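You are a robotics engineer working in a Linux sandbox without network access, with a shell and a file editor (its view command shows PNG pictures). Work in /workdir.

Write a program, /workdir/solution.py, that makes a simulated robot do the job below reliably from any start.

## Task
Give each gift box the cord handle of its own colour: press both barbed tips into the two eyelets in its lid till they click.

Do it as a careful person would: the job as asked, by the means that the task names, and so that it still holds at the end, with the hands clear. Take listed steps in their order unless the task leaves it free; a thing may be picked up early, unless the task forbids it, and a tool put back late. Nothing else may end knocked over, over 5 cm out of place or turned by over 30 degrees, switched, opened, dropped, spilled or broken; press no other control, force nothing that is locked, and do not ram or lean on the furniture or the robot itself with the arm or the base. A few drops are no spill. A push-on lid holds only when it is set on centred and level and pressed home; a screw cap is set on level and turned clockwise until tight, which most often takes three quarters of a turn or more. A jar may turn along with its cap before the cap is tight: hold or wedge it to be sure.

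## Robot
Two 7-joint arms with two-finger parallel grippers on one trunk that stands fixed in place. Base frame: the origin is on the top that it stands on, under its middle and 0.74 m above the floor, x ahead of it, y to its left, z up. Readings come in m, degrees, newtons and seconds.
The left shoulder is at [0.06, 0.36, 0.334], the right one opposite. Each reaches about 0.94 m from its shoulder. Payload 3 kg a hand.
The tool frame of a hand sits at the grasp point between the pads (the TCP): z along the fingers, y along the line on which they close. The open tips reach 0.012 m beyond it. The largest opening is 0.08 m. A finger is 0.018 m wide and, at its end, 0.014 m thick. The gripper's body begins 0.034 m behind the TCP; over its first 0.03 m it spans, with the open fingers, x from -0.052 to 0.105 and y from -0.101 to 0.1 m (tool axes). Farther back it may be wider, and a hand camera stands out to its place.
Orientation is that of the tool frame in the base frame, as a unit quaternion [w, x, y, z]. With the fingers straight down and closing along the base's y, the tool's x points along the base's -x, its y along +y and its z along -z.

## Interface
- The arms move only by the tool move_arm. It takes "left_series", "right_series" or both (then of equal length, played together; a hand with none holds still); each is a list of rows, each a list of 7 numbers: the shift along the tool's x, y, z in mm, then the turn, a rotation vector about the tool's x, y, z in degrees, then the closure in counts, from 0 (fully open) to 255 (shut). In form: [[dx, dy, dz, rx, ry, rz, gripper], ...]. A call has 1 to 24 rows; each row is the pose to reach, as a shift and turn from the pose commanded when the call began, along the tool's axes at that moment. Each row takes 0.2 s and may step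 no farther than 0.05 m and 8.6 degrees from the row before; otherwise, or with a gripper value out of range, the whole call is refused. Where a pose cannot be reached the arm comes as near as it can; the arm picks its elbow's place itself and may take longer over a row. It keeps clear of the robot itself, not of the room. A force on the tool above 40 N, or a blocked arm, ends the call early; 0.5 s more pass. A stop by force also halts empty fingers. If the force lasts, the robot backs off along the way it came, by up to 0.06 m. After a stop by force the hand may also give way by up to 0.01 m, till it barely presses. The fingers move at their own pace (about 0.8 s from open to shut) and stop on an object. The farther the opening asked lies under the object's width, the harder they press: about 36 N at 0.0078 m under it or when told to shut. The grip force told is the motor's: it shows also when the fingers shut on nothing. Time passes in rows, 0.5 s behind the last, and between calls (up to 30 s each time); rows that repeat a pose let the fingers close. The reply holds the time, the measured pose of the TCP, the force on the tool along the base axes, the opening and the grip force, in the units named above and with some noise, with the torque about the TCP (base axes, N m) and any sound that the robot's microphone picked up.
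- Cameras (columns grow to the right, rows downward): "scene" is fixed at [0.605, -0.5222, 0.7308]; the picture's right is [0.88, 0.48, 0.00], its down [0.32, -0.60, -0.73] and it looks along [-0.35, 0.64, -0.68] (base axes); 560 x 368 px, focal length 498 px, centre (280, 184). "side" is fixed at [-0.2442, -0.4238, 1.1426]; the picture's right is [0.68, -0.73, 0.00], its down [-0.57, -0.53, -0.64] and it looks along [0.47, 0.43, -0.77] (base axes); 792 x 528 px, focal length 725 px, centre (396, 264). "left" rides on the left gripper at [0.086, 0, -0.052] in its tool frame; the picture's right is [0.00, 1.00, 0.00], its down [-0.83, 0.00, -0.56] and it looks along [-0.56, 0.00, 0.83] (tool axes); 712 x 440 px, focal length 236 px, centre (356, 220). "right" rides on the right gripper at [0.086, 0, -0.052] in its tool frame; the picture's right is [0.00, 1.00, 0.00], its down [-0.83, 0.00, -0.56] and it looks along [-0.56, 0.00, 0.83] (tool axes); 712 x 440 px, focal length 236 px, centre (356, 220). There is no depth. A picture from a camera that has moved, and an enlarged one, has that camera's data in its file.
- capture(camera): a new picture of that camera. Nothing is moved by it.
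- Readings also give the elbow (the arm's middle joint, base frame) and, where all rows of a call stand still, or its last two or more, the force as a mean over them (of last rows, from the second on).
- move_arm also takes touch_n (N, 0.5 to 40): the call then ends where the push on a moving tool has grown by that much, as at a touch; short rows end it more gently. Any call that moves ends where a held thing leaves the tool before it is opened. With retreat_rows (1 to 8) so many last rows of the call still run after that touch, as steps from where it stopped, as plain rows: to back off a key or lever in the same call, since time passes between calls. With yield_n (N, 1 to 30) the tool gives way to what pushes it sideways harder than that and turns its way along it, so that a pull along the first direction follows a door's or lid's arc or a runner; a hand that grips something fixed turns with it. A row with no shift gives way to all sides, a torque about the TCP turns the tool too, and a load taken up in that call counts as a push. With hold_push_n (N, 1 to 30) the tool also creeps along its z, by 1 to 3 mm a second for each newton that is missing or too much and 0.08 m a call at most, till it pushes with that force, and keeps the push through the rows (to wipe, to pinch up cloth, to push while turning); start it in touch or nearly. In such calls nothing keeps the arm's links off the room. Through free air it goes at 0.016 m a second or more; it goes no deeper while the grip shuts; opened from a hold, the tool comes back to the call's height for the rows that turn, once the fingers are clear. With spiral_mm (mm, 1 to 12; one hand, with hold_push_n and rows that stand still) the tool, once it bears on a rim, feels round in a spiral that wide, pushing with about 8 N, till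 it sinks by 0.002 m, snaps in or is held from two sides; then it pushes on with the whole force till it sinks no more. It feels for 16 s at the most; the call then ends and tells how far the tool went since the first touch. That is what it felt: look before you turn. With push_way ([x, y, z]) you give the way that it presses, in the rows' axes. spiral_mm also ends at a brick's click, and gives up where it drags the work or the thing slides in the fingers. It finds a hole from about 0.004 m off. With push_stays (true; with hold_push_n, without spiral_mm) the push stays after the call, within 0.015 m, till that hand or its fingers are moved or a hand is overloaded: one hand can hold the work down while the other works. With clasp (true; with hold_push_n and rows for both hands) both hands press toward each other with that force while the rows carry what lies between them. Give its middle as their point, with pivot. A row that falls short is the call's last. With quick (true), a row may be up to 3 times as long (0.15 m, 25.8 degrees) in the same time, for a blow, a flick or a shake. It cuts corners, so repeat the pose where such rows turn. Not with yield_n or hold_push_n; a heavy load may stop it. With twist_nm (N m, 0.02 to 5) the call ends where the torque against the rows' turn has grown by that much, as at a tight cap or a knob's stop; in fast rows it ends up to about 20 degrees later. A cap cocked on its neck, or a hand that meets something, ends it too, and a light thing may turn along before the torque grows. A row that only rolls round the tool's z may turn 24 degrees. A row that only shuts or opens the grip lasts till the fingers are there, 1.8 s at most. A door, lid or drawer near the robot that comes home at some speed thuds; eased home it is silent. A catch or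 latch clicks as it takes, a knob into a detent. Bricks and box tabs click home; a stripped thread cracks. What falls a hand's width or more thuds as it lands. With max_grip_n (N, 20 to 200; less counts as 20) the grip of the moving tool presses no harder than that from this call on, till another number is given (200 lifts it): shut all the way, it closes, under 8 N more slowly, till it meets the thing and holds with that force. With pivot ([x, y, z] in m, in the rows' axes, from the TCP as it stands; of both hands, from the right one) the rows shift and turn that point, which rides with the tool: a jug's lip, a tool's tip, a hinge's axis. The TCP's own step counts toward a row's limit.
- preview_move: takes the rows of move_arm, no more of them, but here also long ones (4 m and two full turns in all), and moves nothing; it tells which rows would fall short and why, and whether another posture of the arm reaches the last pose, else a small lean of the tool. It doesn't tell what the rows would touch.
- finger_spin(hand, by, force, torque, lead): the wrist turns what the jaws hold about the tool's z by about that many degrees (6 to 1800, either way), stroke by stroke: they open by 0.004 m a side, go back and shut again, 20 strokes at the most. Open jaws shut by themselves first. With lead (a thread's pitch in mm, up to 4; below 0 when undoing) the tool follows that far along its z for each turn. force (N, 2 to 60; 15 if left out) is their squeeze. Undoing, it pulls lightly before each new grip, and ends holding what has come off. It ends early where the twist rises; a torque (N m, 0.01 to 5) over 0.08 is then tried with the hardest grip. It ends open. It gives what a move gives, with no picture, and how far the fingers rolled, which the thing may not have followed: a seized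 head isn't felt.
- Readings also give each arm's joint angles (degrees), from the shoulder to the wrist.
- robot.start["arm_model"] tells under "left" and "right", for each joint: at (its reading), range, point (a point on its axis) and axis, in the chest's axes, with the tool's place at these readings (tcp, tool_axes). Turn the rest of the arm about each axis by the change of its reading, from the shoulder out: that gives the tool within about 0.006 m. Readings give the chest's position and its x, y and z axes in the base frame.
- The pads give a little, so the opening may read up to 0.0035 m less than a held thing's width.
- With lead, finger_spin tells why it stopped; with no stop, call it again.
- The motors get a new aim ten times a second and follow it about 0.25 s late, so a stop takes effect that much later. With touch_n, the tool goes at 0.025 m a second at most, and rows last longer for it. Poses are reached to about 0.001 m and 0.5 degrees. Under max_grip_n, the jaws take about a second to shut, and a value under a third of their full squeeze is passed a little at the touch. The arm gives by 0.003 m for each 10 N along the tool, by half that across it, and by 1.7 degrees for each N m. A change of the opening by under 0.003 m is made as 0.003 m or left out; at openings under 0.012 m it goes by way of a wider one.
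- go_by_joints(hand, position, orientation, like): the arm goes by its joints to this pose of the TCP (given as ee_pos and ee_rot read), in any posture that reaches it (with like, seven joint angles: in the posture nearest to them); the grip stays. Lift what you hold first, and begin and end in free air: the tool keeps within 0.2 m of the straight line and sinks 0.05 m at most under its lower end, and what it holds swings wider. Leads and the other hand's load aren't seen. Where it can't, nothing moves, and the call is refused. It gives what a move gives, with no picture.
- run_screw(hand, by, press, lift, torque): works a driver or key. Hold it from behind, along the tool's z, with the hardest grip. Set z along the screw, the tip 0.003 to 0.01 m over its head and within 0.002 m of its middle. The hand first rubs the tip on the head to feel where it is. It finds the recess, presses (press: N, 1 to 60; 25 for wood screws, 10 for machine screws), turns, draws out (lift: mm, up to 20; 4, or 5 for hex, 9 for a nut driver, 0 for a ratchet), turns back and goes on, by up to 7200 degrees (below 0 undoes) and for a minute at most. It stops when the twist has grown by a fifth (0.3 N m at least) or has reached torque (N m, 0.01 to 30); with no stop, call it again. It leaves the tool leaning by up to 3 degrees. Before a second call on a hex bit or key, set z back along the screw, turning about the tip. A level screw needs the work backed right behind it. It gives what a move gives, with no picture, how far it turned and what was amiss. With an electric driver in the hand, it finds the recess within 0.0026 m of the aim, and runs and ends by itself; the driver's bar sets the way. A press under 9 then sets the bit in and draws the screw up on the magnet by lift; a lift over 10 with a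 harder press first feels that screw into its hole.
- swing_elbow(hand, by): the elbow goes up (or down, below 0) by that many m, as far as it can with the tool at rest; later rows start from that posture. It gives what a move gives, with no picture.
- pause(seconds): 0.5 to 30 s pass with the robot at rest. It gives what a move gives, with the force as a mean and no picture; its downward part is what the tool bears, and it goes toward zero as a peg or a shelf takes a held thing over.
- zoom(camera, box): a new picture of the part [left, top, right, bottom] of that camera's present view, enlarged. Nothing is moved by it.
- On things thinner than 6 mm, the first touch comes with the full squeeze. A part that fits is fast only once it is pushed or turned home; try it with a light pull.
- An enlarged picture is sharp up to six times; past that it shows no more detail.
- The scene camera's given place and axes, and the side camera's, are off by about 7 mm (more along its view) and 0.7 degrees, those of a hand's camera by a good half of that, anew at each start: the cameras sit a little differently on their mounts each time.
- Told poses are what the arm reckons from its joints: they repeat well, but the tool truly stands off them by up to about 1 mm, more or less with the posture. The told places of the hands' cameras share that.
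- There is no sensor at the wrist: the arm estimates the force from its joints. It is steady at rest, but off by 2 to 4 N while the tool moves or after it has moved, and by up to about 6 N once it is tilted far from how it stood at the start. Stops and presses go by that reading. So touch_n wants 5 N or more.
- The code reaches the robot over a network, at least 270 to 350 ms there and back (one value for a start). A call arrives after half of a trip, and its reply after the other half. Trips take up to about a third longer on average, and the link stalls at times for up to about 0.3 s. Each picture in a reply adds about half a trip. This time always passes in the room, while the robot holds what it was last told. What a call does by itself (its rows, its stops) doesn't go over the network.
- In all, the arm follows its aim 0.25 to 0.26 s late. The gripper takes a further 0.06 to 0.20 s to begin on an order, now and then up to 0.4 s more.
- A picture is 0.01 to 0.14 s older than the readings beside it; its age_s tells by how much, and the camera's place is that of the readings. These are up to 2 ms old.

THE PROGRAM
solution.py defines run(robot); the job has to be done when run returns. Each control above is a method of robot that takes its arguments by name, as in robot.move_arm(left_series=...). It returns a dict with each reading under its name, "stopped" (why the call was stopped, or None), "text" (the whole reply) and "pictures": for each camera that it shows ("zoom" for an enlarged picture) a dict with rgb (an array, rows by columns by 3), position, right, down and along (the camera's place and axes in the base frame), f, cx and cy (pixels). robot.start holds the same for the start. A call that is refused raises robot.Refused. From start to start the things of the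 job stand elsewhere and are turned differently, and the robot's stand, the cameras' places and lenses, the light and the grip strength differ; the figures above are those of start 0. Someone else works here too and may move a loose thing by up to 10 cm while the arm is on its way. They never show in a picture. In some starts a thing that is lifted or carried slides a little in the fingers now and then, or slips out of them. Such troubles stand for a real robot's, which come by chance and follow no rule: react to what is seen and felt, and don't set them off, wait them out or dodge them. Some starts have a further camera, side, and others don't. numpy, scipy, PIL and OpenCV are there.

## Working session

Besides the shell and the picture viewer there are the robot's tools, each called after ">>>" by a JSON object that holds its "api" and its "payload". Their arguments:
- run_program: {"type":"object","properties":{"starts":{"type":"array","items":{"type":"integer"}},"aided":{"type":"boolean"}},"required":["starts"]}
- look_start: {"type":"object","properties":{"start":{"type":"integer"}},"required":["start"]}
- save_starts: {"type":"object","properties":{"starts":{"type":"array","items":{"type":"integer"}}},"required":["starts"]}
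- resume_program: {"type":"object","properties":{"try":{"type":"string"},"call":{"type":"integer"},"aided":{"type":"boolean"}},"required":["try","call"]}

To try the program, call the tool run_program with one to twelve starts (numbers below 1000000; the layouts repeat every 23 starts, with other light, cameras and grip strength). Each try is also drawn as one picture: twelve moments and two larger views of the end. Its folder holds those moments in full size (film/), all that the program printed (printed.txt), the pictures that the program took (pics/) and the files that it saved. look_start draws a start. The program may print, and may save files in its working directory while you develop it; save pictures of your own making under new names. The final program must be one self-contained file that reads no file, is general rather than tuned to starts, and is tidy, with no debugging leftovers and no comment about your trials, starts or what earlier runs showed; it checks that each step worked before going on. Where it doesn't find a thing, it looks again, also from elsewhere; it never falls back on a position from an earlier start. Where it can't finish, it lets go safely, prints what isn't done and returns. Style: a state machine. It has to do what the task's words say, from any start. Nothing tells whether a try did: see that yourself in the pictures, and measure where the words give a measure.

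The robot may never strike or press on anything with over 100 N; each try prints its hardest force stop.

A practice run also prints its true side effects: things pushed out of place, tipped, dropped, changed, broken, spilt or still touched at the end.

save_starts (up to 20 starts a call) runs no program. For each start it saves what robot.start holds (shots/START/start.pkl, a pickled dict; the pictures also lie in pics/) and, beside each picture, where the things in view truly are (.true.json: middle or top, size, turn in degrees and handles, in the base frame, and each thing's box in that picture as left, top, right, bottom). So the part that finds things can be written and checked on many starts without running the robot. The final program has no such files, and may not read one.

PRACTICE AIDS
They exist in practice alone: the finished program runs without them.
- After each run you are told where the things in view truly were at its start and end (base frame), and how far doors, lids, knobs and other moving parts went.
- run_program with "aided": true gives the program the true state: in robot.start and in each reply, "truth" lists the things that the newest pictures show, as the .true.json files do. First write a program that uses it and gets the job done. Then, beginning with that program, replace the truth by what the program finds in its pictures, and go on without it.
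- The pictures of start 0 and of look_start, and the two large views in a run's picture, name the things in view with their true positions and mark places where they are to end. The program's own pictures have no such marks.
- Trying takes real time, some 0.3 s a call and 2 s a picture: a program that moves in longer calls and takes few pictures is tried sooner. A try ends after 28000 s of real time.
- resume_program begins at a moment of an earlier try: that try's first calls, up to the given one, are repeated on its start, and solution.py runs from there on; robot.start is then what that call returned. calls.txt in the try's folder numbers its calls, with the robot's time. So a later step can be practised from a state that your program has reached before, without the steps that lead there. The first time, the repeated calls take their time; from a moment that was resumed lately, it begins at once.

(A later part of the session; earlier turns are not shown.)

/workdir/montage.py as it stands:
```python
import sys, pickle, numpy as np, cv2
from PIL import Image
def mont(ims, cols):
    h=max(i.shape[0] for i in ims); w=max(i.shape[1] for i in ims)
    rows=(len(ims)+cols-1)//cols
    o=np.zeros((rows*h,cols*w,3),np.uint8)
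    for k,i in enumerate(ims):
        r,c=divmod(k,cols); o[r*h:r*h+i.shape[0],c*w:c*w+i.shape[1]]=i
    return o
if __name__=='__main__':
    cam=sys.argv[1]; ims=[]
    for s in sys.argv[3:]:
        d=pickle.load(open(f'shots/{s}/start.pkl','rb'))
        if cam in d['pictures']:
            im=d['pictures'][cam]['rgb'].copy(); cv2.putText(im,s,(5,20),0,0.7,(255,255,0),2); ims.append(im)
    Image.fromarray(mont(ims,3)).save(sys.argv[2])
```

>>> {"api": "run_program", "payload": {"starts": [1,2,3,4,6,7,8,9,10,11], "aided": true}}

```text
start 1: the program ran to its end; ended at 60 s after 36 calls; force stops 0; side effects: none; picture: runs/011_start1/film.png
truly, at the start (base frame, m): purple cord handle middle [0.247, -0.017, 0.003]; purple cord tip middle [0.319, -0.015, 0.007], turned -107.0 degrees; purple cord tip middle [0.301, -0.074, 0.006], turned -107.0 degrees; pink cord handle middle [0.2, -0.2, 0.003]; pink cord tip middle [0.245, -0.138, 0.007], turned -59.0 degrees; pink cord tip middle [0.276, -0.19, 0.007], turned -59.0 degrees; green cord handle middle [0.174, -0.031, 0.003]; green cord tip middle [0.213, 0.034, 0.006], turned -59.0 degrees; green cord tip middle [0.243, -0.012, 0.007], turned -66.0 degrees; green gift box middle [0.451, -0.274, 0.03], turned -104.0 degrees; handle chart middle [0.616, -0.127, 0.113], turned -93.0 degrees; purple gift box middle [0.422, 0.1, 0.03], turned -62.0 degrees; purple cord spool middle [0.635, 0.38, 0.045], turned -90.0 degrees; pink gift box middle [0.414, -0.056, 0.03], turned -79.0 degrees; green webbing roll middle [0.625, -0.53, 0.013], turned -90.0 degrees
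truly, at the end (base frame, m): purple cord handle middle [0.247, -0.017, 0.003]; purple cord tip middle [0.319, -0.015, 0.007], turned -107.0 degrees; purple cord tip middle [0.301, -0.074, 0.006], turned -107.0 degrees; pink cord handle middle [0.2, -0.2, 0.003]; pink cord tip middle [0.245, -0.138, 0.007], turned -59.0 degrees; pink cord tip middle [0.276, -0.19, 0.007], turned -59.0 degrees; green cord handle middle [0.174, -0.031, 0.003]; green cord tip middle [0.213, 0.034, 0.006], turned -59.0 degrees; green cord tip middle [0.243, -0.012, 0.007], turned -66.0 degrees
True [ 0.4191 -0.3082  0.4503  0.1146  0.1146] 1.9
True [0.5352 0.1352 0.4501 0.1146 0.1146] 4.0
True [0.3007 0.3596 0.6855 0.     0.    ] 6.7
True [ 0.2991 -0.3601  0.6853  0.      0.    ] 8.7
right 11.1 way 1 True want [ 50. -13.   0. 130.  16.  77.  45.] got [ 48.3 -13.3   1.9 129.6  15.9  77.5  45. ] None
right 15.2 way 1 True want [ 43.  -4.   0. 155. -32.  23.  82.] got [ 36.4  -3.9   6.7 154.7 -30.4  23.   80.7] None
right 19.0 way 1 True want [ 38.  -3.   0. 133.  -5.  64. -14.] got [ 36.8  -2.5   1.5 133.3  -4.7  63.8 -14. ] None
right 21.3 way 1 True want [ 31.  14.   0. 123.  14.  65.  23.] got [ 33.   13.9  -1.6 123.1  14.3  65.6  23. ] None
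right 24.5 way 1 True want [ 37. -10.   0. 139.  20.  49.  90.] got [ 36.  -10.3   1.4 139.5  19.6  49.1  89.7] None
right 29.0 way 1 True want [ 66.   6.   0. 149. -63.  38. -41.] got [ 60.6   6.1   5.1 149.3 -63.4  39.  -41.6] None
right 32.1 way 1 True want [ 36.   5.   0. 148.   3.  61.   3.] got [ 41.7   5.1  -5.9 148.    3.9  60.9   2. ] None
right 35.1 way 1 True want [  0. -40.   0. 100.   0. 120.   0.] got [  0.1 -40.   -0.1  99.9   0.  120.1   0.1] None
left 38.3 way 1 True want [ 50. -13.   0. 130.  16.  77.  45.] got [ 48.4 -13.6   1.7 130.   16.   77.1  44.7] None
left 42.3 way 1 True want [ 55.  11.   0. 135. -27.  28.  78.] got [ 55.5  10.9  -0.3 134.7 -26.2  28.2  77.7] None
left 44.9 way 1 True want [ 48.  10.   0. 121.  20.  47.  90.] got [ 46.3   9.6   2.2 121.2  19.3  47.7  90.6] None
left 47.7 way 1 True want [ 43.  28.   0. 102.  18.  70.  34.] got [ 42.3  27.8   0.9 102.1  17.6  69.9  34.1] None
left 50.1 way 1 True want [ 50.  15.   0. 111.  -1.  70.  -4.] got [ 47.7  14.6   2.4 110.5  -1.9  69.8  -4.1] None
left 53.6 way 1 True want [ 65.  10.   0. 145. -88.  25. -49.] got [ 61.1   9.8   4.1 145.2 -88.7  25.1 -49.2] None
left 56.2 way 1 True want [ 82.   4.   0. 151. -44.  48. -31.] got [ 74.9   4.1   6.9 151.3 -44.1  48.8 -30.3] None
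left 60.1 way 1 True want [  0. -40.   0. 100.   0. 120.   0.] got [  0.  -40.1  -0.1 100.    0.  119.9   0.1] None

start 2: the program ran to its end; ended at 57 s after 36 calls; force stops 0; side effects: none; picture: runs/011_start2/film.png
truly, at the start (base frame, m): purple cord handle middle [0.226, -0.042, 0.003]; purple cord tip middle [0.286, 0.004, 0.007], turned -76.0 degrees; purple cord tip middle [0.301, -0.054, 0.007], turned -76.0 degrees; pink cord handle middle [0.263, -0.128, 0.003]; pink cord tip middle [0.334, -0.102, 0.007], turned -94.0 degrees; pink cord tip middle [0.331, -0.162, 0.007], turned -94.0 degrees; green cord handle middle [0.213, 0.154, 0.003]; green cord tip middle [0.281, 0.187, 0.007], turned -87.0 degrees; green cord tip middle [0.284, 0.127, 0.007], turned -87.0 degrees; handle chart middle [0.623, 0.034, 0.113], turned -93.0 degrees; purple gift box middle [0.468, 0.207, 0.03], turned -95.0 degrees; green gift box middle [0.438, -0.129, 0.03], turned -106.0 degrees; pink gift box middle [0.43, 0.049, 0.03], turned -108.0 degrees; purple cord spool middle [0.635, 0.48, 0.045], turned -90.0 degrees
truly, at the end (base frame, m): purple cord handle middle [0.226, -0.042, 0.003]; purple cord tip middle [0.286, 0.004, 0.007], turned -76.0 degrees; purple cord tip middle [0.301, -0.054, 0.007], turned -76.0 degrees; pink cord handle middle [0.263, -0.128, 0.003]; pink cord tip middle [0.334, -0.102, 0.007], turned -94.0 degrees; pink cord tip middle [0.331, -0.162, 0.007], turned -94.0 degrees; green cord handle middle [0.213, 0.154, 0.003]; green cord tip middle [0.281, 0.187, 0.007], turned -87.0 degrees; green cord tip middle [0.284, 0.127, 0.007], turned -87.0 degrees
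True [ 0.5022 -0.125   0.4497  0.      0.1146] 1.5
True [ 0.4461  0.2288  0.4506 -0.0001  0.1146] 3.1
True [0.2993 0.3602 0.6853 0.2288 0.3435] 5.1
True [ 0.2993 -0.3597  0.6854  0.1147  0.1147] 7.1
right 9.5 way 1 True want [ 50. -14.   0. 130.  16.  77.  45.] got [ 47.9 -13.5   2.3 129.9  16.1  77.1  44.5] None
right 13.6 way 1 True want [ 51.   9.   0. 138. -27.  26.  75.] got [ 50.7   8.6   0.5 138.4 -28.   26.   75.9] None
right 17.1 way 1 True want [ 47.  12.   0. 114.  -2.  69.  -7.] got [ 43.7  12.3   3.1 113.9  -3.1  68.7  -6.6] None
right 19.6 way 1 True want [ 40.  26.   0. 105.  17.  70.  31.] got [ 40.3  26.1  -0.6 104.7  17.   69.8  31. ] None
right 22.4 way 1 True want [ 45.   7.   0. 124.  20.  48.  86.] got [ 45.6   7.4  -0.8 124.   20.2  47.8  86.3] None
right 26.5 way 1 True want [ 69.  21.   0. 125. -21.  65. -21.] got [ 69.   20.6  -0.4 124.5 -20.6  65.2 -21.7] None
right 29.3 way 1 True want [ 25.  10.   0. 141.  18.  61.  16.] got [ 24.5  10.    0.5 141.1  18.5  60.6  15.5] None
right 33.3 way 1 True want [  0. -40.   0. 100.   0. 120.   0.] got [  0.1 -40.1  -0.1 100.1   0.2 119.8   0.3] None
left 35.7 way 1 True want [ 50. -14.   0. 130.  16.  77.  45.] got [ 48.5 -13.6   1.7 129.9  15.9  77.2  44.8] None
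left 39.8 way 1 True want [ 49.  -5.   0. 150. -27.  29.  82.] got [ 45.3  -5.    4.  150.6 -26.4  29.1  81.9] None
left 42.4 way 1 True want [ 39.  -5.   0. 133.  19.  49.  92.] got [ 41.6  -4.6  -2.3 133.3  19.   49.1  92.1] None
left 45.5 way 1 True want [ 33.  18.   0. 116.  15.  67.  25.] got [ 34.8  18.5  -1.4 116.3  15.1  67.4  24.9] None
left 48.0 way 1 True want [ 40.   3.   0. 127.  -4.  65. -13.] got [ 36.8   2.8   3.5 126.7  -4.5  65.  -12.4] None
left 50.9 way 1 True want [ 72.  12.   0. 140. -58.  41. -45.] got [ 68.8  12.5   3.2 140.  -59.   41.7 -44.3] None
left 54.2 way 1 True want [ 26.   3.   0. 151.  18.  58.  14.] got [ 30.6   3.1  -4.9 151.2  18.7  57.9  14.1] None
left 57.3 way 1 True want [  0. -40.   0. 100.   0. 120.   0.] got [  0.2 -40.   -0.2 100.    0.1 119.9  -0.1] None

start 3: the program ran to its end; ended at 55 s after 36 calls; force stops 0; side effects: none; picture: runs/011_start3/film.png
truly, at the start (base frame, m): purple cord handle middle [0.209, 0.035, 0.003]; purple cord tip middle [0.265, 0.085, 0.007], turned -72.0 degrees; purple cord tip middle [0.284, 0.029, 0.007], turned -72.0 degrees; pink cord handle middle [0.202, -0.114, 0.003]; pink cord tip middle [0.278, -0.105, 0.007], turned -106.0 degrees; pink cord tip middle [0.261, -0.162, 0.007], turned -106.0 degrees; green cord handle middle [0.189, 0.175, 0.003]; green cord tip middle [0.262, 0.195, 0.007], turned -99.0 degrees; green cord tip middle [0.253, 0.135, 0.007], turned -99.0 degrees; purple cord spool middle [0.635, 0.48, 0.045], turned -90.0 degrees; handle chart middle [0.61, -0.008, 0.113], turned -87.0 degrees; purple gift box middle [0.44, 0.228, 0.03], turned -110.0 degrees; green gift box middle [0.425, -0.196, 0.03], turned -94.0 degrees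; pink gift box middle [0.416, 0.037, 0.03], turned -120.0 degrees; green webbing roll middle [0.625, -0.43, 0.013], turned -90.0 degrees
truly, at the end (base frame, m): purple cord handle middle [0.209, 0.035, 0.003]; purple cord tip middle [0.265, 0.085, 0.007], turned -72.0 degrees; purple cord tip middle [0.284, 0.029, 0.007], turned -72.0 degrees; pink cord handle middle [0.202, -0.114, 0.003]; pink cord tip middle [0.278, -0.105, 0.007], turned -106.0 degrees; pink cord tip middle [0.261, -0.162, 0.007], turned -106.0 degrees; green cord handle middle [0.189, 0.175, 0.003]; green cord tip middle [0.262, 0.195, 0.007], turned -99.0 degrees; green cord tip middle [0.253, 0.135, 0.007], turned -99.0 degrees
True [ 0.544  -0.1681  0.4501  0.0002  0.2292] 1.5
True [0.4358 0.3958 0.4503 0.     0.2292] 3.3
True [0.2992 0.3602 0.6856 0.     0.2292] 5.2
True [ 0.2991 -0.3598  0.6856  0.1139  0.2288] 7.2
right 9.6 way 1 True want [ 50. -14.   0. 130.  16.  77.  45.] got [ 48.2 -13.4   2.  129.7  15.7  77.5  44.9] None
right 13.5 way 1 True want [ 51.   5.   0. 143. -29.  25.  77.] got [ 44.3   5.2   6.8 143.2 -29.9  25.   77.7] None
right 16.9 way 1 True want [ 47.   8.   0. 120.  -2.  67.  -7.] got [ 42.9   8.    3.8 119.8  -2.9  67.2  -6.6] None
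right 19.3 way 1 True want [ 40.  22.   0. 111.  17.  68.  30.] got [ 39.4  21.9   0.1 111.2  16.9  67.6  30.6] None
right 22.0 way 1 True want [ 45.   3.   0. 129.  21.  47.  86.] got [ 46.5   3.4  -1.7 129.3  20.7  46.7  85.6] None
right 26.6 way 1 True want [ 71.   9.   0. 146. -84.  27. -49.] got [ 68.2   9.2   2.7 145.9 -85.3  27.1 -48.1] None
right 29.7 way 1 True want [ 54.   5.   0. 149. -13.  60. -10.] got [ 55.3   4.6  -1.5 148.9 -13.   59.5 -10.3] None
right 32.7 way 1 True want [  0. -40.   0. 100.   0. 120.   0.] got [  0.1 -40.    0.   99.9   0.1 120.1   0.3] None
left 35.1 way 1 True want [ 50. -13.   0. 130.  16.  77.  45.] got [ 48.2 -13.5   2.  129.8  16.   77.4  44.5] None
left 39.0 way 1 True want [ 49.   2.   0. 147. -30.  26.  85.] got [ 41.2   1.6   7.4 147.3 -30.8  26.4  85.7] None
left 41.6 way 1 True want [ 42.  -5.   0. 134.  19.  48.  95.] got [ 38.1  -4.8   4.3 133.6  19.8  48.4  94.4] None
left 44.6 way 1 True want [ 36.  18.   0. 117.  16.  66.  27.] got [ 35.4  18.    0.7 117.2  15.4  66.5  27.2] None
left 47.0 way 1 True want [ 43.   3.   0. 127.  -3.  65. -10.] got [ 37.4   2.7   5.8 126.7  -3.7  65.1  -9.9] None
left 49.4 way 1 True want [ 41.  11.   0. 141.  36.  54.  30.] got [ 39.3  11.    1.6 140.6  36.2  53.6  30.6] None
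left 51.3 way 1 True want [ 29.   2.   0. 153.  13.  58.  10.] got [ 33.1   1.8  -3.7 152.8  13.8  58.5   9.7] None
left 54.9 way 1 True want [  0. -40.   0. 100.   0. 120.   0.] got [  0.2 -40.   -0.1  99.9  -0.1 120.1   0. ] None

start 4: the program ran to its end; ended at 60 s after 36 calls; force stops 0; side effects: none; picture: runs/011_start4/film.png
truly, at the start (base frame, m): purple cord handle middle [0.278, -0.085, 0.003]; purple cord tip middle [0.343, -0.045, 0.007], turned -82.0 degrees; purple cord tip middle [0.351, -0.105, 0.007], turned -82.0 degrees; pink cord handle middle [0.226, -0.205, 0.003]; pink cord tip middle [0.284, -0.156, 0.007], turned -72.0 degrees; pink cord tip middle [0.302, -0.213, 0.007], turned -72.0 degrees; green cord handle middle [0.181, 0.021, 0.003]; green cord tip middle [0.254, 0.043, 0.007], turned -96.0 degrees; green cord tip middle [0.247, -0.017, 0.007], turned -96.0 degrees; purple gift box middle [0.421, 0.095, 0.03], turned -95.0 degrees; green gift box middle [0.432, -0.234, 0.03], turned -76.0 degrees; handle chart middle [0.617, -0.124, 0.113], turned -94.0 degrees; purple cord spool middle [0.635, 0.38, 0.045], turned -90.0 degrees; pink gift box middle [0.431, -0.077, 0.03], turned -92.0 degrees
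truly, at the end (base frame, m): purple cord handle middle [0.278, -0.085, 0.003]; purple cord tip middle [0.343, -0.045, 0.007], turned -82.0 degrees; purple cord tip middle [0.351, -0.105, 0.007], turned -82.0 degrees; pink cord handle middle [0.226, -0.205, 0.003]; pink cord tip middle [0.284, -0.156, 0.007], turned -72.0 degrees; pink cord tip middle [0.302, -0.213, 0.007], turned -72.0 degrees; green cord handle middle [0.181, 0.021, 0.003]; green cord tip middle [0.254, 0.043, 0.007], turned -96.0 degrees; green cord tip middle [0.247, -0.017, 0.007], turned -96.0 degrees
True [ 0.4046 -0.2724  0.4499  0.1148  0.2293] 1.5
True [0.4814 0.1403 0.4501 0.     0.1146] 3.6
True [0.2988 0.3601 0.686  0.2292 0.0002] 5.8
True [ 0.2997 -0.3604  0.6854  0.115   0.2294] 7.8
right 10.2 way 1 True want [ 50. -14.   0. 130.  16.  77.  45.] got [ 48.2 -13.6   2.  130.   16.   77.1  44.7] None
right 14.4 way 1 True want [ 44.  -3.   0. 154. -32.  23.  82.] got [ 36.7  -3.4   7.  154.2 -31.3  23.2  82.1] None
right 18.2 way 1 True want [ 39.  -2.   0. 133.  -5.  64. -14.] got [ 36.6  -2.1   2.1 132.9  -4.3  63.8 -13.8] None
right 20.7 way 1 True want [ 32.  14.   0. 123.  14.  65.  23.] got [ 32.7  14.   -0.9 123.1  14.7  65.2  23. ] None
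right 23.9 way 1 True want [ 38. -10.   0. 139.  20.  49.  90.] got [ 36.1 -10.1   1.8 139.3  19.8  48.8  90.2] None
right 28.1 way 1 True want [ 59.  19.   0. 127. -23.  64. -23.] got [ 57.3  19.2   2.1 126.8 -23.6  64.  -22.4] None
right 30.5 way 1 True want [ 27.   6.   0. 147.   6.  61.   5.] got [ 26.3   6.1   0.8 146.5   5.8  61.3   4.7] None
right 34.0 way 1 True want [  0. -40.   0. 100.   0. 120.   0.] got [  0.2 -40.1  -0.1 100.   -0.1 120.    0.3] None
left 36.5 way 1 True want [ 50. -13.   0. 130.  16.  77.  45.] got [ 48.3 -13.5   1.9 129.8  16.   77.4  44.8] None
left 40.5 way 1 True want [ 55.  10.   0. 135. -27.  28.  78.] got [ 56.2  10.4  -1.1 135.4 -26.7  28.   78.1] None
left 43.2 way 1 True want [ 48.   9.   0. 122.  20.  47.  90.] got [ 46.9   8.8   1.4 122.3  19.7  47.1  90.2] None
left 46.1 way 1 True want [ 43.  27.   0. 103.  18.  70.  34.] got [ 41.9  27.1   1.  103.1  17.3  69.6  33.9] None
left 48.6 way 1 True want [ 50.  14.   0. 111.  -1.  70.  -5.] got [ 47.   13.9   3.  111.5  -2.2  69.5  -4.1] None
left 52.7 way 1 True want [ 60.  15.   0. 137. 108.  13.  53.] got [ 58.5  15.3   2.  136.5 107.9  12.1  53.4] None
left 56.3 way 1 True want [ 46.  12.   0. 138.  24.  60.  22.] got [ 46.5  12.2  -0.7 138.   24.5  59.7  21.6] None
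left 59.5 way 1 True want [  0. -40.   0. 100.   0. 120.   0.] got [  0.1 -40.1   0.  100.   -0.1 120.    0. ] None

start 6: the program ran to its end; ended at 57 s after 36 calls; force stops 0; side effects: none; picture: runs/011_start6/film.png
truly, at the start (base frame, m): purple cord handle middle [0.263, -0.09, 0.003]; purple cord tip middle [0.338, -0.092, 0.007], turned -115.0 degrees; purple cord tip middle [0.313, -0.146, 0.007], turned -115.0 degrees; pink cord handle middle [0.137, -0.154, 0.003]; pink cord tip middle [0.208, -0.126, 0.007], turned -92.0 degrees; pink cord tip middle [0.206, -0.186, 0.007], turned -92.0 degrees; green cord handle middle [0.257, 0.071, 0.003]; green cord tip middle [0.331, 0.086, 0.007], turned -102.0 degrees; green cord tip middle [0.319, 0.027, 0.007], turned -102.0 degrees; handle chart middle [0.618, 0.012, 0.113], turned -92.0 degrees; green gift box middle [0.406, -0.279, 0.03], turned -93.0 degrees; green webbing roll middle [0.625, -0.53, 0.013], turned -90.0 degrees; purple gift box middle [0.449, 0.097, 0.03], turned -68.0 degrees; pink gift box middle [0.439, -0.093, 0.03], turned -71.0 degrees; purple cord spool middle [0.635, 0.38, 0.045], turned -90.0 degrees
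truly, at the end (base frame, m): purple cord handle middle [0.263, -0.09, 0.003]; purple cord tip middle [0.338, -0.092, 0.007], turned -115.0 degrees; purple cord tip middle [0.313, -0.146, 0.007], turned -115.0 degrees; pink cord handle middle [0.137, -0.154, 0.003]; pink cord tip middle [0.208, -0.126, 0.007], turned -92.0 degrees; pink cord tip middle [0.206, -0.186, 0.007], turned -92.0 degrees; green cord handle middle [0.257, 0.071, 0.003]; green cord tip middle [0.331, 0.086, 0.007], turned -102.0 degrees; green cord tip middle [0.319, 0.027, 0.007], turned -102.0 degrees
True [ 0.4455 -0.3915  0.45    0.      0.1146] 1.9
True [0.5739 0.0857 0.4493 0.     0.1146] 3.7
True [ 0.2993  0.3606  0.6861 -0.1141  0.4583] 5.9
True [ 0.2991 -0.3597  0.6856  0.      0.2292] 7.9
right 10.2 way 1 True want [ 50. -14.   0. 130.  16.  77.  45.] got [ 48.2 -13.7   2.  130.1  16.   77.1  44.7] None
right 14.3 way 1 True want [ 41.  -5.   0. 156. -32.  22.  80.] got [ 35.   -5.1   6.2 156.4 -30.5  22.1  79.2] None
right 18.0 way 1 True want [ 37.  -4.   0. 135.  -5.  63. -15.] got [ 36.8  -3.7  -0.1 134.8  -5.3  63.3 -15.2] None
right 20.3 way 1 True want [ 30.  13.   0. 124.  13.  65.  22.] got [ 32.9  13.1  -3.  124.3  14.   65.5  21.6] None
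right 23.4 way 1 True want [ 36. -11.   0. 141.  19.  50.  88.] got [ 35.4 -11.5   0.3 140.6  19.4  49.6  88.3] None
right 27.1 way 1 True want [ 49.  19.   0. 127.  -9.  67.  -9.] got [ 47.9  18.5   1.4 127.4  -9.7  67.4  -9.2] None
right 29.5 way 1 True want [ 63.  -4.   0. 160. -16.  56. -12.] got [ 54.1  -3.8   9.4 160.3 -15.9  55.7 -11.9] None
right 32.8 way 1 True want [  0. -40.   0. 100.   0. 120.   0.] got [  0.2 -40.   -0.1  99.9   0.  120.1   0.1] None
left 35.1 way 1 True want [ 50. -13.   0. 130.  16.  77.  45.] got [ 48.2 -13.6   1.9 129.9  16.1  77.2  44.6] None
left 39.0 way 1 True want [ 56.  13.   0. 132. -26.  29.  78.] got [ 56.1  12.8   0.1 131.7 -25.8  29.6  78.1] None
left 41.5 way 1 True want [ 49.  12.   0. 119.  20.  48.  91.] got [ 46.2  11.6   3.1 118.5  19.   48.   91.8] None
left 44.3 way 1 True want [44. 30.  0. 99. 18. 71. 35.] got [42.9 29.6  1.1 99.2 17.5 70.5 35.3] None
left 46.8 way 1 True want [ 51.  17.   0. 107.  -1.  71.  -4.] got [ 48.2  16.7   2.8 107.5  -2.   70.8  -3.3] None
left 50.3 way 1 True want [ 65.  17.   0. 135. -87.  21. -58.] got [ 63.2  17.    2.4 134.6 -87.3  22.  -58. ] None
left 54.1 way 1 True want [ 37.  17.   0. 130.  15.  65.  15.] got [ 36.4  16.9   0.4 130.   14.8  65.1  14.9] None
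left 57.2 way 1 True want [  0. -40.   0. 100.   0. 120.   0.] got [ -0.1 -40.1   0.  100.1   0.  120.   -0.2] None

start 7: the program ran to its end; ended at 63 s after 36 calls; force stops 0; side effects: none; picture: runs/011_start7/film.png
truly, at the start (base frame, m): purple cord handle middle [0.292, 0.016, 0.003]; purple cord tip middle [0.339, 0.076, 0.007], turned -62.0 degrees; purple cord tip middle [0.368, 0.023, 0.007], turned -62.0 degrees; pink cord handle middle [0.258, -0.194, 0.003]; pink cord tip middle [0.307, -0.135, 0.007], turned -63.0 degrees; pink cord tip middle [0.334, -0.189, 0.007], turned -63.0 degrees; green cord handle middle [0.136, 0.13, 0.003]; green cord tip middle [0.211, 0.143, 0.007], turned -104.0 degrees; green cord tip middle [0.197, 0.084, 0.007], turned -104.0 degrees; purple cord spool middle [0.635, 0.48, 0.045], turned -90.0 degrees; green gift box middle [0.429, -0.172, 0.03], turned -111.0 degrees; handle chart middle [0.624, 0.035, 0.113], turned -91.0 degrees; purple gift box middle [0.422, 0.166, 0.03], turned -99.0 degrees; green webbing roll middle [0.625, -0.43, 0.013], turned -90.0 degrees; pink gift box middle [0.456, 0.008, 0.03], turned -94.0 degrees
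truly, at the end (base frame, m): purple cord handle middle [0.292, 0.016, 0.003]; purple cord tip middle [0.339, 0.076, 0.007], turned -62.0 degrees; purple cord tip middle [0.368, 0.023, 0.007], turned -62.0 degrees; pink cord handle middle [0.258, -0.194, 0.003]; pink cord tip middle [0.307, -0.135, 0.007], turned -63.0 degrees; pink cord tip middle [0.334, -0.189, 0.007], turned -63.0 degrees; green cord handle middle [0.136, 0.13, 0.003]; green cord tip middle [0.211, 0.143, 0.007], turned -104.0 degrees; green cord tip middle [0.197, 0.084, 0.007], turned -104.0 degrees
True [ 0.543  -0.2302  0.4501  0.      0.2292] 1.5
True [0.5629 0.3135 0.4507 0.     0.2292] 3.4
True [ 0.299   0.36    0.6855 -0.0003  0.3438] 5.5
True [ 0.2991 -0.3605  0.6859  0.1145  0.1145] 7.7
right 10.1 way 1 True want [ 50. -13.   0. 130.  16.  77.  45.] got [ 48.6 -13.4   1.6 129.7  16.   77.4  44.9] None
right 14.4 way 1 True want [ 48.   3.   0. 146. -29.  23.  75.] got [ 42.7   3.4   5.7 145.8 -29.9  23.5  75.3] None
right 18.0 way 1 True want [ 44.   6.   0. 122.  -3.  66.  -9.] got [ 42.7   6.4   1.6 121.9  -3.   66.4  -9.2] None
right 20.5 way 1 True want [ 37.  21.   0. 113.  16.  68.  28.] got [ 36.7  21.    0.7 112.5  15.8  67.6  28.8] None
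right 23.8 way 1 True want [ 44.  -1.   0. 130.  19.  48.  96.] got [ 43.9  -1.3  -0.2 129.6  19.2  48.3  96.2] None
right 28.9 way 1 True want [  57.   12.    0.  142. -105.   16.  -50.] got [  53.7   11.6    3.2  142.2 -104.6   16.9  -50.6] None
right 33.1 way 1 True want [ 31.  11.   0. 139.   2.  64.   2.] got [ 29.3  11.5   1.1 138.5   2.2  64.1   2. ] None
right 37.3 way 1 True want [  0. -40.   0. 100.   0. 120.   0.] got [  0.3 -39.8  -0.1  99.9  -0.1 120.    0.1] None
left 39.8 way 1 True want [ 50. -13.   0. 130.  16.  77.  45.] got [ 48.6 -13.5   1.6 129.9  16.2  77.3  44.4] None
left 44.1 way 1 True want [ 48.   3.   0. 146. -29.  23.  74.] got [ 42.5   3.3   5.7 145.9 -29.6  23.6  74.8] None
left 46.8 way 1 True want [ 44.  -1.   0. 130.  19.  48.  96.] got [ 38.8  -1.3   4.8 129.6  19.1  48.6  96.2] None
left 50.2 way 1 True want [ 37.  21.   0. 113.  16.  68.  28.] got [ 35.7  20.9   1.8 112.8  15.3  67.4  28.9] None
left 52.7 way 1 True want [ 44.   6.   0. 122.  -3.  66.  -9.] got [ 40.3   6.3   4.  122.1  -3.7  66.5  -8.9] None
left 55.6 way 1 True want [ 60.  10.   0. 143. -57.  42. -42.] got [ 54.7  10.2   5.7 143.2 -58.6  42.3 -41.7] None
left 59.1 way 1 True want [ 42.   1.   0. 154.  18.  57.  14.] got [ 41.4   0.9   0.9 154.2  18.2  57.   13.8] None
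left 62.4 way 1 True want [  0. -40.   0. 100.   0. 120.   0.] got [  0.1 -40.2   0.1 100.1  -0.1 119.9   0.2] None

start 8: the program ran to its end; ended at 57 s after 36 calls; force stops 0; side effects: none; picture: runs/011_start8/film.png
truly, at the start (base frame, m): purple cord handle middle [0.135, -0.011, 0.003]; purple cord tip middle [0.197, 0.039, 0.006], turned -80.0 degrees; purple cord tip middle [0.208, -0.025, 0.006], turned -81.0 degrees; pink cord handle middle [0.093, -0.055, 0.003]; pink cord tip middle [0.153, -0.003, 0.006], turned -61.0 degrees; pink cord tip middle [0.164, -0.059, 0.006], turned -70.0 degrees; green cord handle middle [0.179, 0.12, 0.003]; green cord tip middle [0.242, 0.163, 0.007], turned -79.0 degrees; green cord tip middle [0.253, 0.104, 0.007], turned -79.0 degrees; handle chart middle [0.524, 0.123, 0.113], turned -89.0 degrees; purple cord spool middle [0.535, 0.53, 0.045], turned -90.0 degrees; pink gift box middle [0.345, 0.085, 0.03], turned -90.0 degrees; green gift box middle [0.328, -0.054, 0.03], turned -86.0 degrees; purple gift box middle [0.352, 0.25, 0.03], turned -96.0 degrees
truly, at the end (base frame, m): purple cord handle middle [0.135, -0.011, 0.003]; purple cord tip middle [0.197, 0.039, 0.006], turned -80.0 degrees; purple cord tip middle [0.208, -0.025, 0.006], turned -81.0 degrees; pink cord handle middle [0.093, -0.055, 0.003]; pink cord tip middle [0.153, -0.003, 0.006], turned -61.0 degrees; pink cord tip middle [0.164, -0.059, 0.006], turned -70.0 degrees; green cord handle middle [0.179, 0.12, 0.003]; green cord tip middle [0.242, 0.163, 0.007], turned -79.0 degrees; green cord tip middle [0.253, 0.104, 0.007], turned -79.0 degrees
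True [0.4661 0.0108 0.4497 0.     0.1146] 1.9
True [ 0.4087  0.4893  0.4497 -0.1146  0.2292] 3.6
True [0.2992 0.3606 0.685  0.0002 0.2292] 5.6
True [ 0.3002 -0.3592  0.6857  0.1146 -0.1146] 8.4
right 11.6 way 1 True want [ 50. -14.   0. 130.  16.  77.  45.] got [ 48.1 -13.6   2.1 129.9  16.2  77.2  44.6] None
right 15.6 way 1 True want [ 65.   7.   0. 139. -28.  30.  89.] got [ 62.5   7.5   2.5 138.8 -27.9  30.5  89. ] None
right 19.1 way 1 True want [ 58.   9.   0. 119.   1.  67.   3.] got [ 56.6   8.7   1.4 118.8   0.7  67.7   2.8] None
right 21.5 way 1 True want [ 50.  20.   0. 114.  21.  64.  38.] got [ 52.   20.3  -1.7 114.1  22.   64.1  37.2] None
right 24.3 way 1 True want [ 58.   1.   0. 126.  19.  51.  91.] got [ 59.9   1.2  -1.9 126.2  18.9  50.9  91.2] None
right 27.3 way 1 True want [ 58.  17.   0. 131.  29.  60.  27.] got [ 54.2  16.6   3.9 131.6  27.5  58.9  28. ] None
right 29.3 way 1 True want [ 57.   6.   0. 147.  24.  57.  19.] got [ 56.5   6.3   0.6 147.1  23.7  57.2  18.7] None
right 32.5 way 1 True want [  0. -40.   0. 100.   0. 120.   0.] got [  0.2 -40.   -0.1 100.    0.1 119.9   0.2] None
left 34.9 way 1 True want [ 50. -14.   0. 130.  16.  77.  45.] got [ 48.  -13.5   2.2 129.8  16.1  77.3  44.6] None
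left 39.2 way 1 True want [ 79. -16. -30. 165. -46.  30. 100.] got [ 74.7 -16.  -25.8 165.1 -44.6  28.7  98.5] None
left 42.2 way 1 True want [ 43. -24.   0. 152.  19.  54.  77.] got [ 41.2 -23.8   1.6 151.6  19.2  54.3  76.1] None
left 45.0 way 1 True want [ 36.   2.   0. 140.  17.  60.  25.] got [ 36.1   1.9  -0.5 139.9  16.6  60.3  24.5] None
left 47.5 way 1 True want [ 44. -21.   0. 147.  -6.  69. -18.] got [ 43.1 -21.3   0.9 146.8  -5.5  68.6 -18.6] None
left 50.3 way 1 True want [ 54.  12.   0. 140.  39.  52.  32.] got [ 52.6  11.9   1.3 139.8  38.4  52.7  32.5] None
left 52.4 way 1 True want [ 30.  -2.   0. 158.  27.  54.  19.] got [ 39.3  -1.9  -9.4 158.1  26.9  53.5  19. ] None
left 56.4 way 1 True want [  0. -40.   0. 100.   0. 120.   0.] got [  0.  -39.8  -0.1  99.9   0.  119.9  -0.2] None

start 9: the program ran to its end; ended at 59 s after 36 calls; force stops 0; side effects: none; picture: runs/011_start9/film.png
truly, at the start (base frame, m): purple cord handle middle [0.32, -0.095, 0.003]; purple cord tip middle [0.377, -0.045, 0.007], turned -72.0 degrees; purple cord tip middle [0.395, -0.102, 0.007], turned -72.0 degrees; pink cord handle middle [0.195, -0.179, 0.003]; pink cord tip middle [0.247, -0.124, 0.007], turned -66.0 degrees; pink cord tip middle [0.271, -0.179, 0.007], turned -66.0 degrees; green cord handle middle [0.154, 0.114, 0.003]; green cord tip middle [0.229, 0.104, 0.007], turned -120.0 degrees; green cord tip middle [0.199, 0.053, 0.007], turned -120.0 degrees; handle chart middle [0.618, 0.031, 0.113], turned -90.0 degrees; green gift box middle [0.421, -0.229, 0.03], turned -70.0 degrees; purple cord spool middle [0.635, 0.43, 0.045], turned -90.0 degrees; purple gift box middle [0.45, 0.166, 0.03], turned -116.0 degrees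; pink gift box middle [0.453, -0.005, 0.03], turned -93.0 degrees; green webbing roll middle [0.625, -0.48, 0.013], turned -90.0 degrees
truly, at the end (base frame, m): purple cord handle middle [0.32, -0.095, 0.003]; purple cord tip middle [0.377, -0.045, 0.007], turned -72.0 degrees; purple cord tip middle [0.395, -0.102, 0.007], turned -72.0 degrees; pink cord handle middle [0.195, -0.179, 0.003]; pink cord tip middle [0.247, -0.124, 0.007], turned -66.0 degrees; pink cord tip middle [0.271, -0.179, 0.007], turned -66.0 degrees; green cord handle middle [0.154, 0.114, 0.003]; green cord tip middle [0.229, 0.104, 0.007], turned -120.0 degrees; green cord tip middle [0.199, 0.053, 0.007], turned -120.0 degrees
True [ 0.455  -0.1886  0.4499  0.1146  0.1146] 1.6
True [0.5922 0.2273 0.4506 0.0001 0.1146] 3.5
True [ 0.2993  0.3597  0.6859 -0.1141  0.229 ] 5.5
True [ 0.2995 -0.3603  0.6857  0.3438  0.    ] 7.5
right 9.9 way 1 True want [ 50. -13.   0. 130.  16.  77.  45.] got [ 48.4 -13.6   1.9 129.8  15.9  77.4  44.8] None
right 14.1 way 1 True want [ 46.   2.   0. 149. -30.  22.  73.] got [ 40.4   1.5   5.3 148.5 -30.   22.   72.7] None
right 17.6 way 1 True want [ 42.   5.   0. 124.  -4.  66. -11.] got [ 35.4   4.5   6.9 124.5  -4.4  65.6 -10.3] None
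right 20.0 way 1 True want [ 35.  20.   0. 115.  15.  67.  27.] got [ 35.4  19.6  -0.2 114.6  15.7  67.4  26.6] None
right 23.0 way 1 True want [ 41.  -3.   0. 132.  19.  49.  94.] got [ 41.8  -3.   -0.4 131.4  19.   49.1  94.2] None
right 27.5 way 1 True want [ 58.  19.   0. 127. -30.  60. -29.] got [ 55.7  19.3   2.1 127.2 -30.4  60.8 -28.9] None
right 29.8 way 1 True want [ 35.   5.   0. 148.   7.  61.   6.] got [ 35.9   5.   -0.6 148.    7.4  60.5   5.8] None
right 32.8 way 1 True want [  0. -40.   0. 100.   0. 120.   0.] got [  0.2 -40.1  -0.1 100.    0.  119.9   0.2] None
left 35.2 way 1 True want [ 50. -14.   0. 130.  16.  77.  45.] got [ 48.1 -13.3   2.1 129.6  16.   77.5  44.7] None
left 39.3 way 1 True want [ 50.   6.   0. 142. -28.  25.  75.] got [ 44.1   6.2   5.7 141.8 -29.7  25.2  76.1] None
left 42.0 way 1 True want [ 44.   5.   0. 127.  20.  47.  85.] got [ 37.1   4.9   6.7 127.4  19.6  46.9  85.4] None
left 44.8 way 1 True want [ 39.  24.   0. 108.  16.  69.  30.] got [ 37.2  23.6   1.6 108.5  15.9  68.5  30.2] None
left 47.2 way 1 True want [ 46.   9.   0. 118.  -3.  68.  -8.] got [ 44.6   9.4   0.9 117.8  -2.6  67.5  -8.1] None
left 51.5 way 1 True want [ 58.  18.   0. 132. 114.   8.  54.] got [ 56.5  18.4   1.7 131.7 115.    8.1  53.3] None
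left 55.4 way 1 True want [ 49.   8.   0. 144.  12.  61.  10.] got [ 50.7   7.9  -1.8 143.9  11.9  61.1   9.8] None
left 58.4 way 1 True want [  0. -40.   0. 100.   0. 120.   0.] got [  0.1 -40.   -0.1 100.    0.1 119.9   0. ] None

start 10: the program ran to its end; ended at 61 s after 36 calls; force stops 0; side effects: none; picture: runs/011_start10/film.png
truly, at the start (base frame, m): purple cord handle middle [0.257, -0.049, 0.003]; purple cord tip middle [0.332, -0.037, 0.007], turned -104.0 degrees; purple cord tip middle [0.318, -0.095, 0.007], turned -104.0 degrees; pink cord handle middle [0.173, -0.149, 0.003]; pink cord tip middle [0.231, -0.099, 0.007], turned -72.0 degrees; pink cord tip middle [0.249, -0.157, 0.007], turned -72.0 degrees; green cord handle middle [0.25, 0.036, 0.003]; green cord tip middle [0.287, 0.102, 0.007], turned -52.0 degrees; green cord tip middle [0.324, 0.055, 0.007], turned -52.0 degrees; green webbing roll middle [0.625, -0.48, 0.013], turned -90.0 degrees; green gift box middle [0.468, -0.194, 0.03], turned -94.0 degrees; handle chart middle [0.614, -0.018, 0.113], turned -91.0 degrees; purple gift box middle [0.446, 0.182, 0.03], turned -118.0 degrees; purple cord spool middle [0.635, 0.43, 0.045], turned -90.0 degrees; pink gift box middle [0.427, -0.043, 0.03], turned -113.0 degrees
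truly, at the end (base frame, m): purple cord handle middle [0.257, -0.049, 0.003]; purple cord tip middle [0.332, -0.037, 0.007], turned -104.0 degrees; purple cord tip middle [0.318, -0.095, 0.007], turned -104.0 degrees; pink cord handle middle [0.173, -0.149, 0.003]; pink cord tip middle [0.231, -0.099, 0.007], turned -72.0 degrees; pink cord tip middle [0.249, -0.157, 0.007], turned -72.0 degrees; green cord handle middle [0.25, 0.036, 0.003]; green cord tip middle [0.287, 0.102, 0.007], turned -52.0 degrees; green cord tip middle [0.324, 0.055, 0.007], turned -52.0 degrees
True [ 0.5118 -0.343   0.4498  0.      0.1146] 1.7
True [ 0.5486  0.1996  0.4493 -0.1146  0.1146] 3.4
True [ 0.2991  0.36    0.6858 -0.1144  0.2291] 5.6
True [ 0.2989 -0.36    0.6853  0.      0.2292] 7.7
right 10.2 way 1 True want [ 50. -13.   0. 130.  16.  77.  45.] got [ 48.3 -13.5   1.8 129.8  16.2  77.5  44.6] None
right 14.6 way 1 True want [ 46.   2.   0. 147. -29.  22.  72.] got [ 40.8   2.4   4.8 147.3 -30.2  22.4  72.7] None
right 18.2 way 1 True want [ 42.   6.   0. 123.  -4.  66. -11.] got [ 34.9   5.7   7.4 123.   -4.6  66.  -10.3] None
right 20.8 way 1 True want [ 35.  21.   0. 113.  15.  68.  27.] got [ 36.2  20.6  -1.  113.   15.6  68.2  26.6] None
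right 24.1 way 1 True want [ 41.  -2.   0. 130.  19.  49.  94.] got [ 43.   -2.   -1.7 130.4  19.2  48.7  93.8] None
right 28.2 way 1 True want [ 56.  23.   0. 120. -12.  70. -12.] got [ 54.5  22.8   1.7 120.4 -12.2  69.7 -12.1] None
right 30.7 way 1 True want [ 38.   4.   0. 150.  13.  59.  10.] got [ 43.1   4.   -5.1 149.7  13.2  59.2  10.1] None
right 33.9 way 1 True want [  0. -40.   0. 100.   0. 120.   0.] got [  0.2 -40.   -0.1  99.9   0.  120.    0.2] None
left 36.4 way 1 True want [ 50. -13.   0. 130.  16.  77.  45.] got [ 48.2 -13.5   1.9 129.8  16.1  77.3  44.6] None
left 40.5 way 1 True want [ 49.   6.   0. 142. -28.  25.  74.] got [ 43.7   6.3   5.3 141.7 -29.3  25.1  74.8] None
left 43.3 way 1 True want [ 43.   5.   0. 127.  20.  48.  84.] got [ 36.8   5.1   6.3 127.1  19.6  47.3  84.8] None
left 46.3 way 1 True want [ 38.  24.   0. 108.  16.  69.  29.] got [ 36.8  23.8   1.3 108.2  15.6  68.7  29.6] None
left 48.8 way 1 True want [ 45.  10.   0. 118.  -3.  68.  -9.] got [ 42.1   9.5   2.8 117.8  -3.5  67.4  -8.5] None
left 52.3 way 1 True want [ 65.  13.   0. 141. -82.  26. -52.] got [ 62.1  12.9   3.3 140.5 -83.2  26.7 -52. ] None
left 56.9 way 1 True want [ 31.   1.   0. 155.  45.  47.  31.] got [ 35.2   1.3  -4.4 155.1  45.8  47.4  30.3] None
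left 60.4 way 1 True want [  0. -40.   0. 100.   0. 120.   0.] got [  0.1 -40.    0.  100.    0.  120.   -0.1] None

start 11: the program ran to its end; ended at 53 s after 36 calls; force stops 0; side effects: none; picture: runs/011_start11/film.png
truly, at the start (base frame, m): purple cord handle middle [0.265, 0.048, 0.003]; purple cord tip middle [0.339, 0.062, 0.007], turned -102.0 degrees; purple cord tip middle [0.326, 0.003, 0.007], turned -102.0 degrees; pink cord handle middle [0.219, -0.096, 0.003]; pink cord tip middle [0.289, -0.068, 0.007], turned -91.0 degrees; pink cord tip middle [0.288, -0.128, 0.007], turned -91.0 degrees; green cord handle middle [0.187, 0.163, 0.003]; green cord tip middle [0.261, 0.179, 0.007], turned -101.0 degrees; green cord tip middle [0.249, 0.12, 0.007], turned -101.0 degrees; handle chart middle [0.624, 0.049, 0.113], turned -87.0 degrees; purple gift box middle [0.453, 0.222, 0.03], turned -117.0 degrees; green gift box middle [0.447, -0.123, 0.03], turned -80.0 degrees; pink gift box middle [0.46, 0.029, 0.03], turned -94.0 degrees; purple cord spool middle [0.635, 0.48, 0.045], turned -90.0 degrees; green webbing roll middle [0.625, -0.43, 0.013], turned -90.0 degrees
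truly, at the end (base frame, m): purple cord handle middle [0.265, 0.048, 0.003]; purple cord tip middle [0.339, 0.062, 0.007], turned -102.0 degrees; purple cord tip middle [0.326, 0.003, 0.007], turned -102.0 degrees; pink cord handle middle [0.219, -0.096, 0.003]; pink cord tip middle [0.289, -0.068, 0.007], turned -91.0 degrees; pink cord tip middle [0.288, -0.128, 0.007], turned -91.0 degrees; green cord handle middle [0.187, 0.163, 0.003]; green cord tip middle [0.261, 0.179, 0.007], turned -101.0 degrees; green cord tip middle [0.249, 0.12, 0.007], turned -101.0 degrees
True [ 0.5647 -0.1352  0.4502  0.      0.1146] 1.5
True [0.4344 0.2659 0.4501 0.     0.2292] 3.1
True [ 0.2986  0.36    0.6858 -0.1145  0.1145] 5.0
True [ 0.2994 -0.3607  0.6856 -0.0002  0.2292] 7.1
right 9.4 way 1 True want [ 50. -13.   0. 130.  16.  77.  45.] got [ 47.9 -13.6   2.1 129.9  16.1  77.4  44.6] None
right 13.4 way 1 True want [ 51.   9.   0. 137. -27.  26.  74.] got [ 45.4   9.4   5.1 137.1 -28.6  26.9  75.2] None
right 16.8 way 1 True want [ 46.  13.   0. 113.  -2.  69.  -8.] got [ 42.8  13.1   3.4 112.7  -3.   69.1  -7.7] None
right 19.1 way 1 True want [ 39.  27.   0. 103.  17.  71.  31.] got [ 39.5  27.1  -0.3 103.1  16.8  70.6  30.6] None
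right 21.8 way 1 True want [ 44.   8.   0. 123.  20.  48.  86.] got [ 44.    8.4   0.2 122.6  20.1  48.2  86. ] None
right 25.6 way 1 True want [ 61.  35.   0.  99.  -9.  79. -12.] got [ 60.1  35.2   1.6  99.1 -10.4  78.9 -11.4] None
right 28.3 way 1 True want [ 33.   8.   0. 145.  21.  59.  18.] got [ 34.1   7.7  -1.4 144.6  21.9  58.9  17.3] None
right 31.3 way 1 True want [  0. -40.   0. 100.   0. 120.   0.] got [  0.1 -40.1   0.  100.   -0.2 119.9   0.2] None
left 33.7 way 1 True want [ 50. -14.   0. 130.  16.  77.  45.] got [ 48.8 -13.4   1.5 129.7  15.6  77.3  44.8] None
left 37.6 way 1 True want [ 44.   2.   0. 147. -30.  25.  81.] got [ 40.    2.    4.3 147.2 -30.6  24.9  81.7] None
left 40.2 way 1 True want [ 39.  -4.   0. 132.  19.  50.  91.] got [ 36.6  -3.6   2.1 132.1  19.4  49.5  91.6] None
left 43.2 way 1 True want [ 33.  19.   0. 115.  14.  68.  25.] got [ 30.   19.5   3.1 114.8  13.6  67.7  25.5] None
left 45.5 way 1 True want [ 40.   4.   0. 125.  -4.  65. -13.] got [ 34.8   3.8   5.  125.4  -4.9  65.3 -12.7] None
left 47.8 way 1 True want [ 44.  24.   0. 120.  19.  68.  20.] got [ 41.6  23.5   2.5 119.7  17.7  67.4  21.1] None
left 50.1 way 1 True want [ 32.   3.   0. 151.  14.  59.  11.] got [ 34.4   2.9  -2.3 151.2  13.9  58.7  10.7] None
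left 53.2 way 1 True want [  0. -40.   0. 100.   0. 120.   0.] got [  0.1 -40.    0.  100.   -0.1 120.    0.2] None
```

```bash
cd /workdir; cat > dev/data.py <<'EOF'
import pickle,cv2,glob,numpy as np
from PIL import Image
import sys; sys.path.insert(0,'/workdir')
from montage import mont
np.set_printoptions(precision=4,suppress=True,linewidth=200)
def load(s):
    f=glob.glob(f'/workdir/runs/01[01]_start{s}/log.pkl')[0]; L=pickle.load(open(f,'rb'))
    for l in L: l[2]['rgb']=cv2.imdecode(l[2]['rgb'],-1)
    return L
def show(ims,cols,scale=1.0,labels=None):
    ims=[cv2.resize(i,None,fx=scale,fy=scale,interpolation=cv2.INTER_AREA if scale<1 else cv2.INTER_LINEAR) for i in ims]
    if labels:
        for i,l in zip(ims,labels): cv2.putText(i,str(l),(4,14),0,0.5,(255,255,0),1)
    Image.fromarray(mont(ims,cols)).save('/tmp/m.png')
EOF
python - <<'EOF'
import sys; sys.path.insert(0,'/workdir/dev')
from data import *
ims=[]
for s in range(12):
    L=load(s); o=[l for l in L if l[1]=='over'][s%2]; ims.append(o[2]['rgb'][40:400,110:600])
show(ims,3,1.0,list(range(12)) and [str(i) for i in range(12)])
EOF
```

```text
(no output)
```

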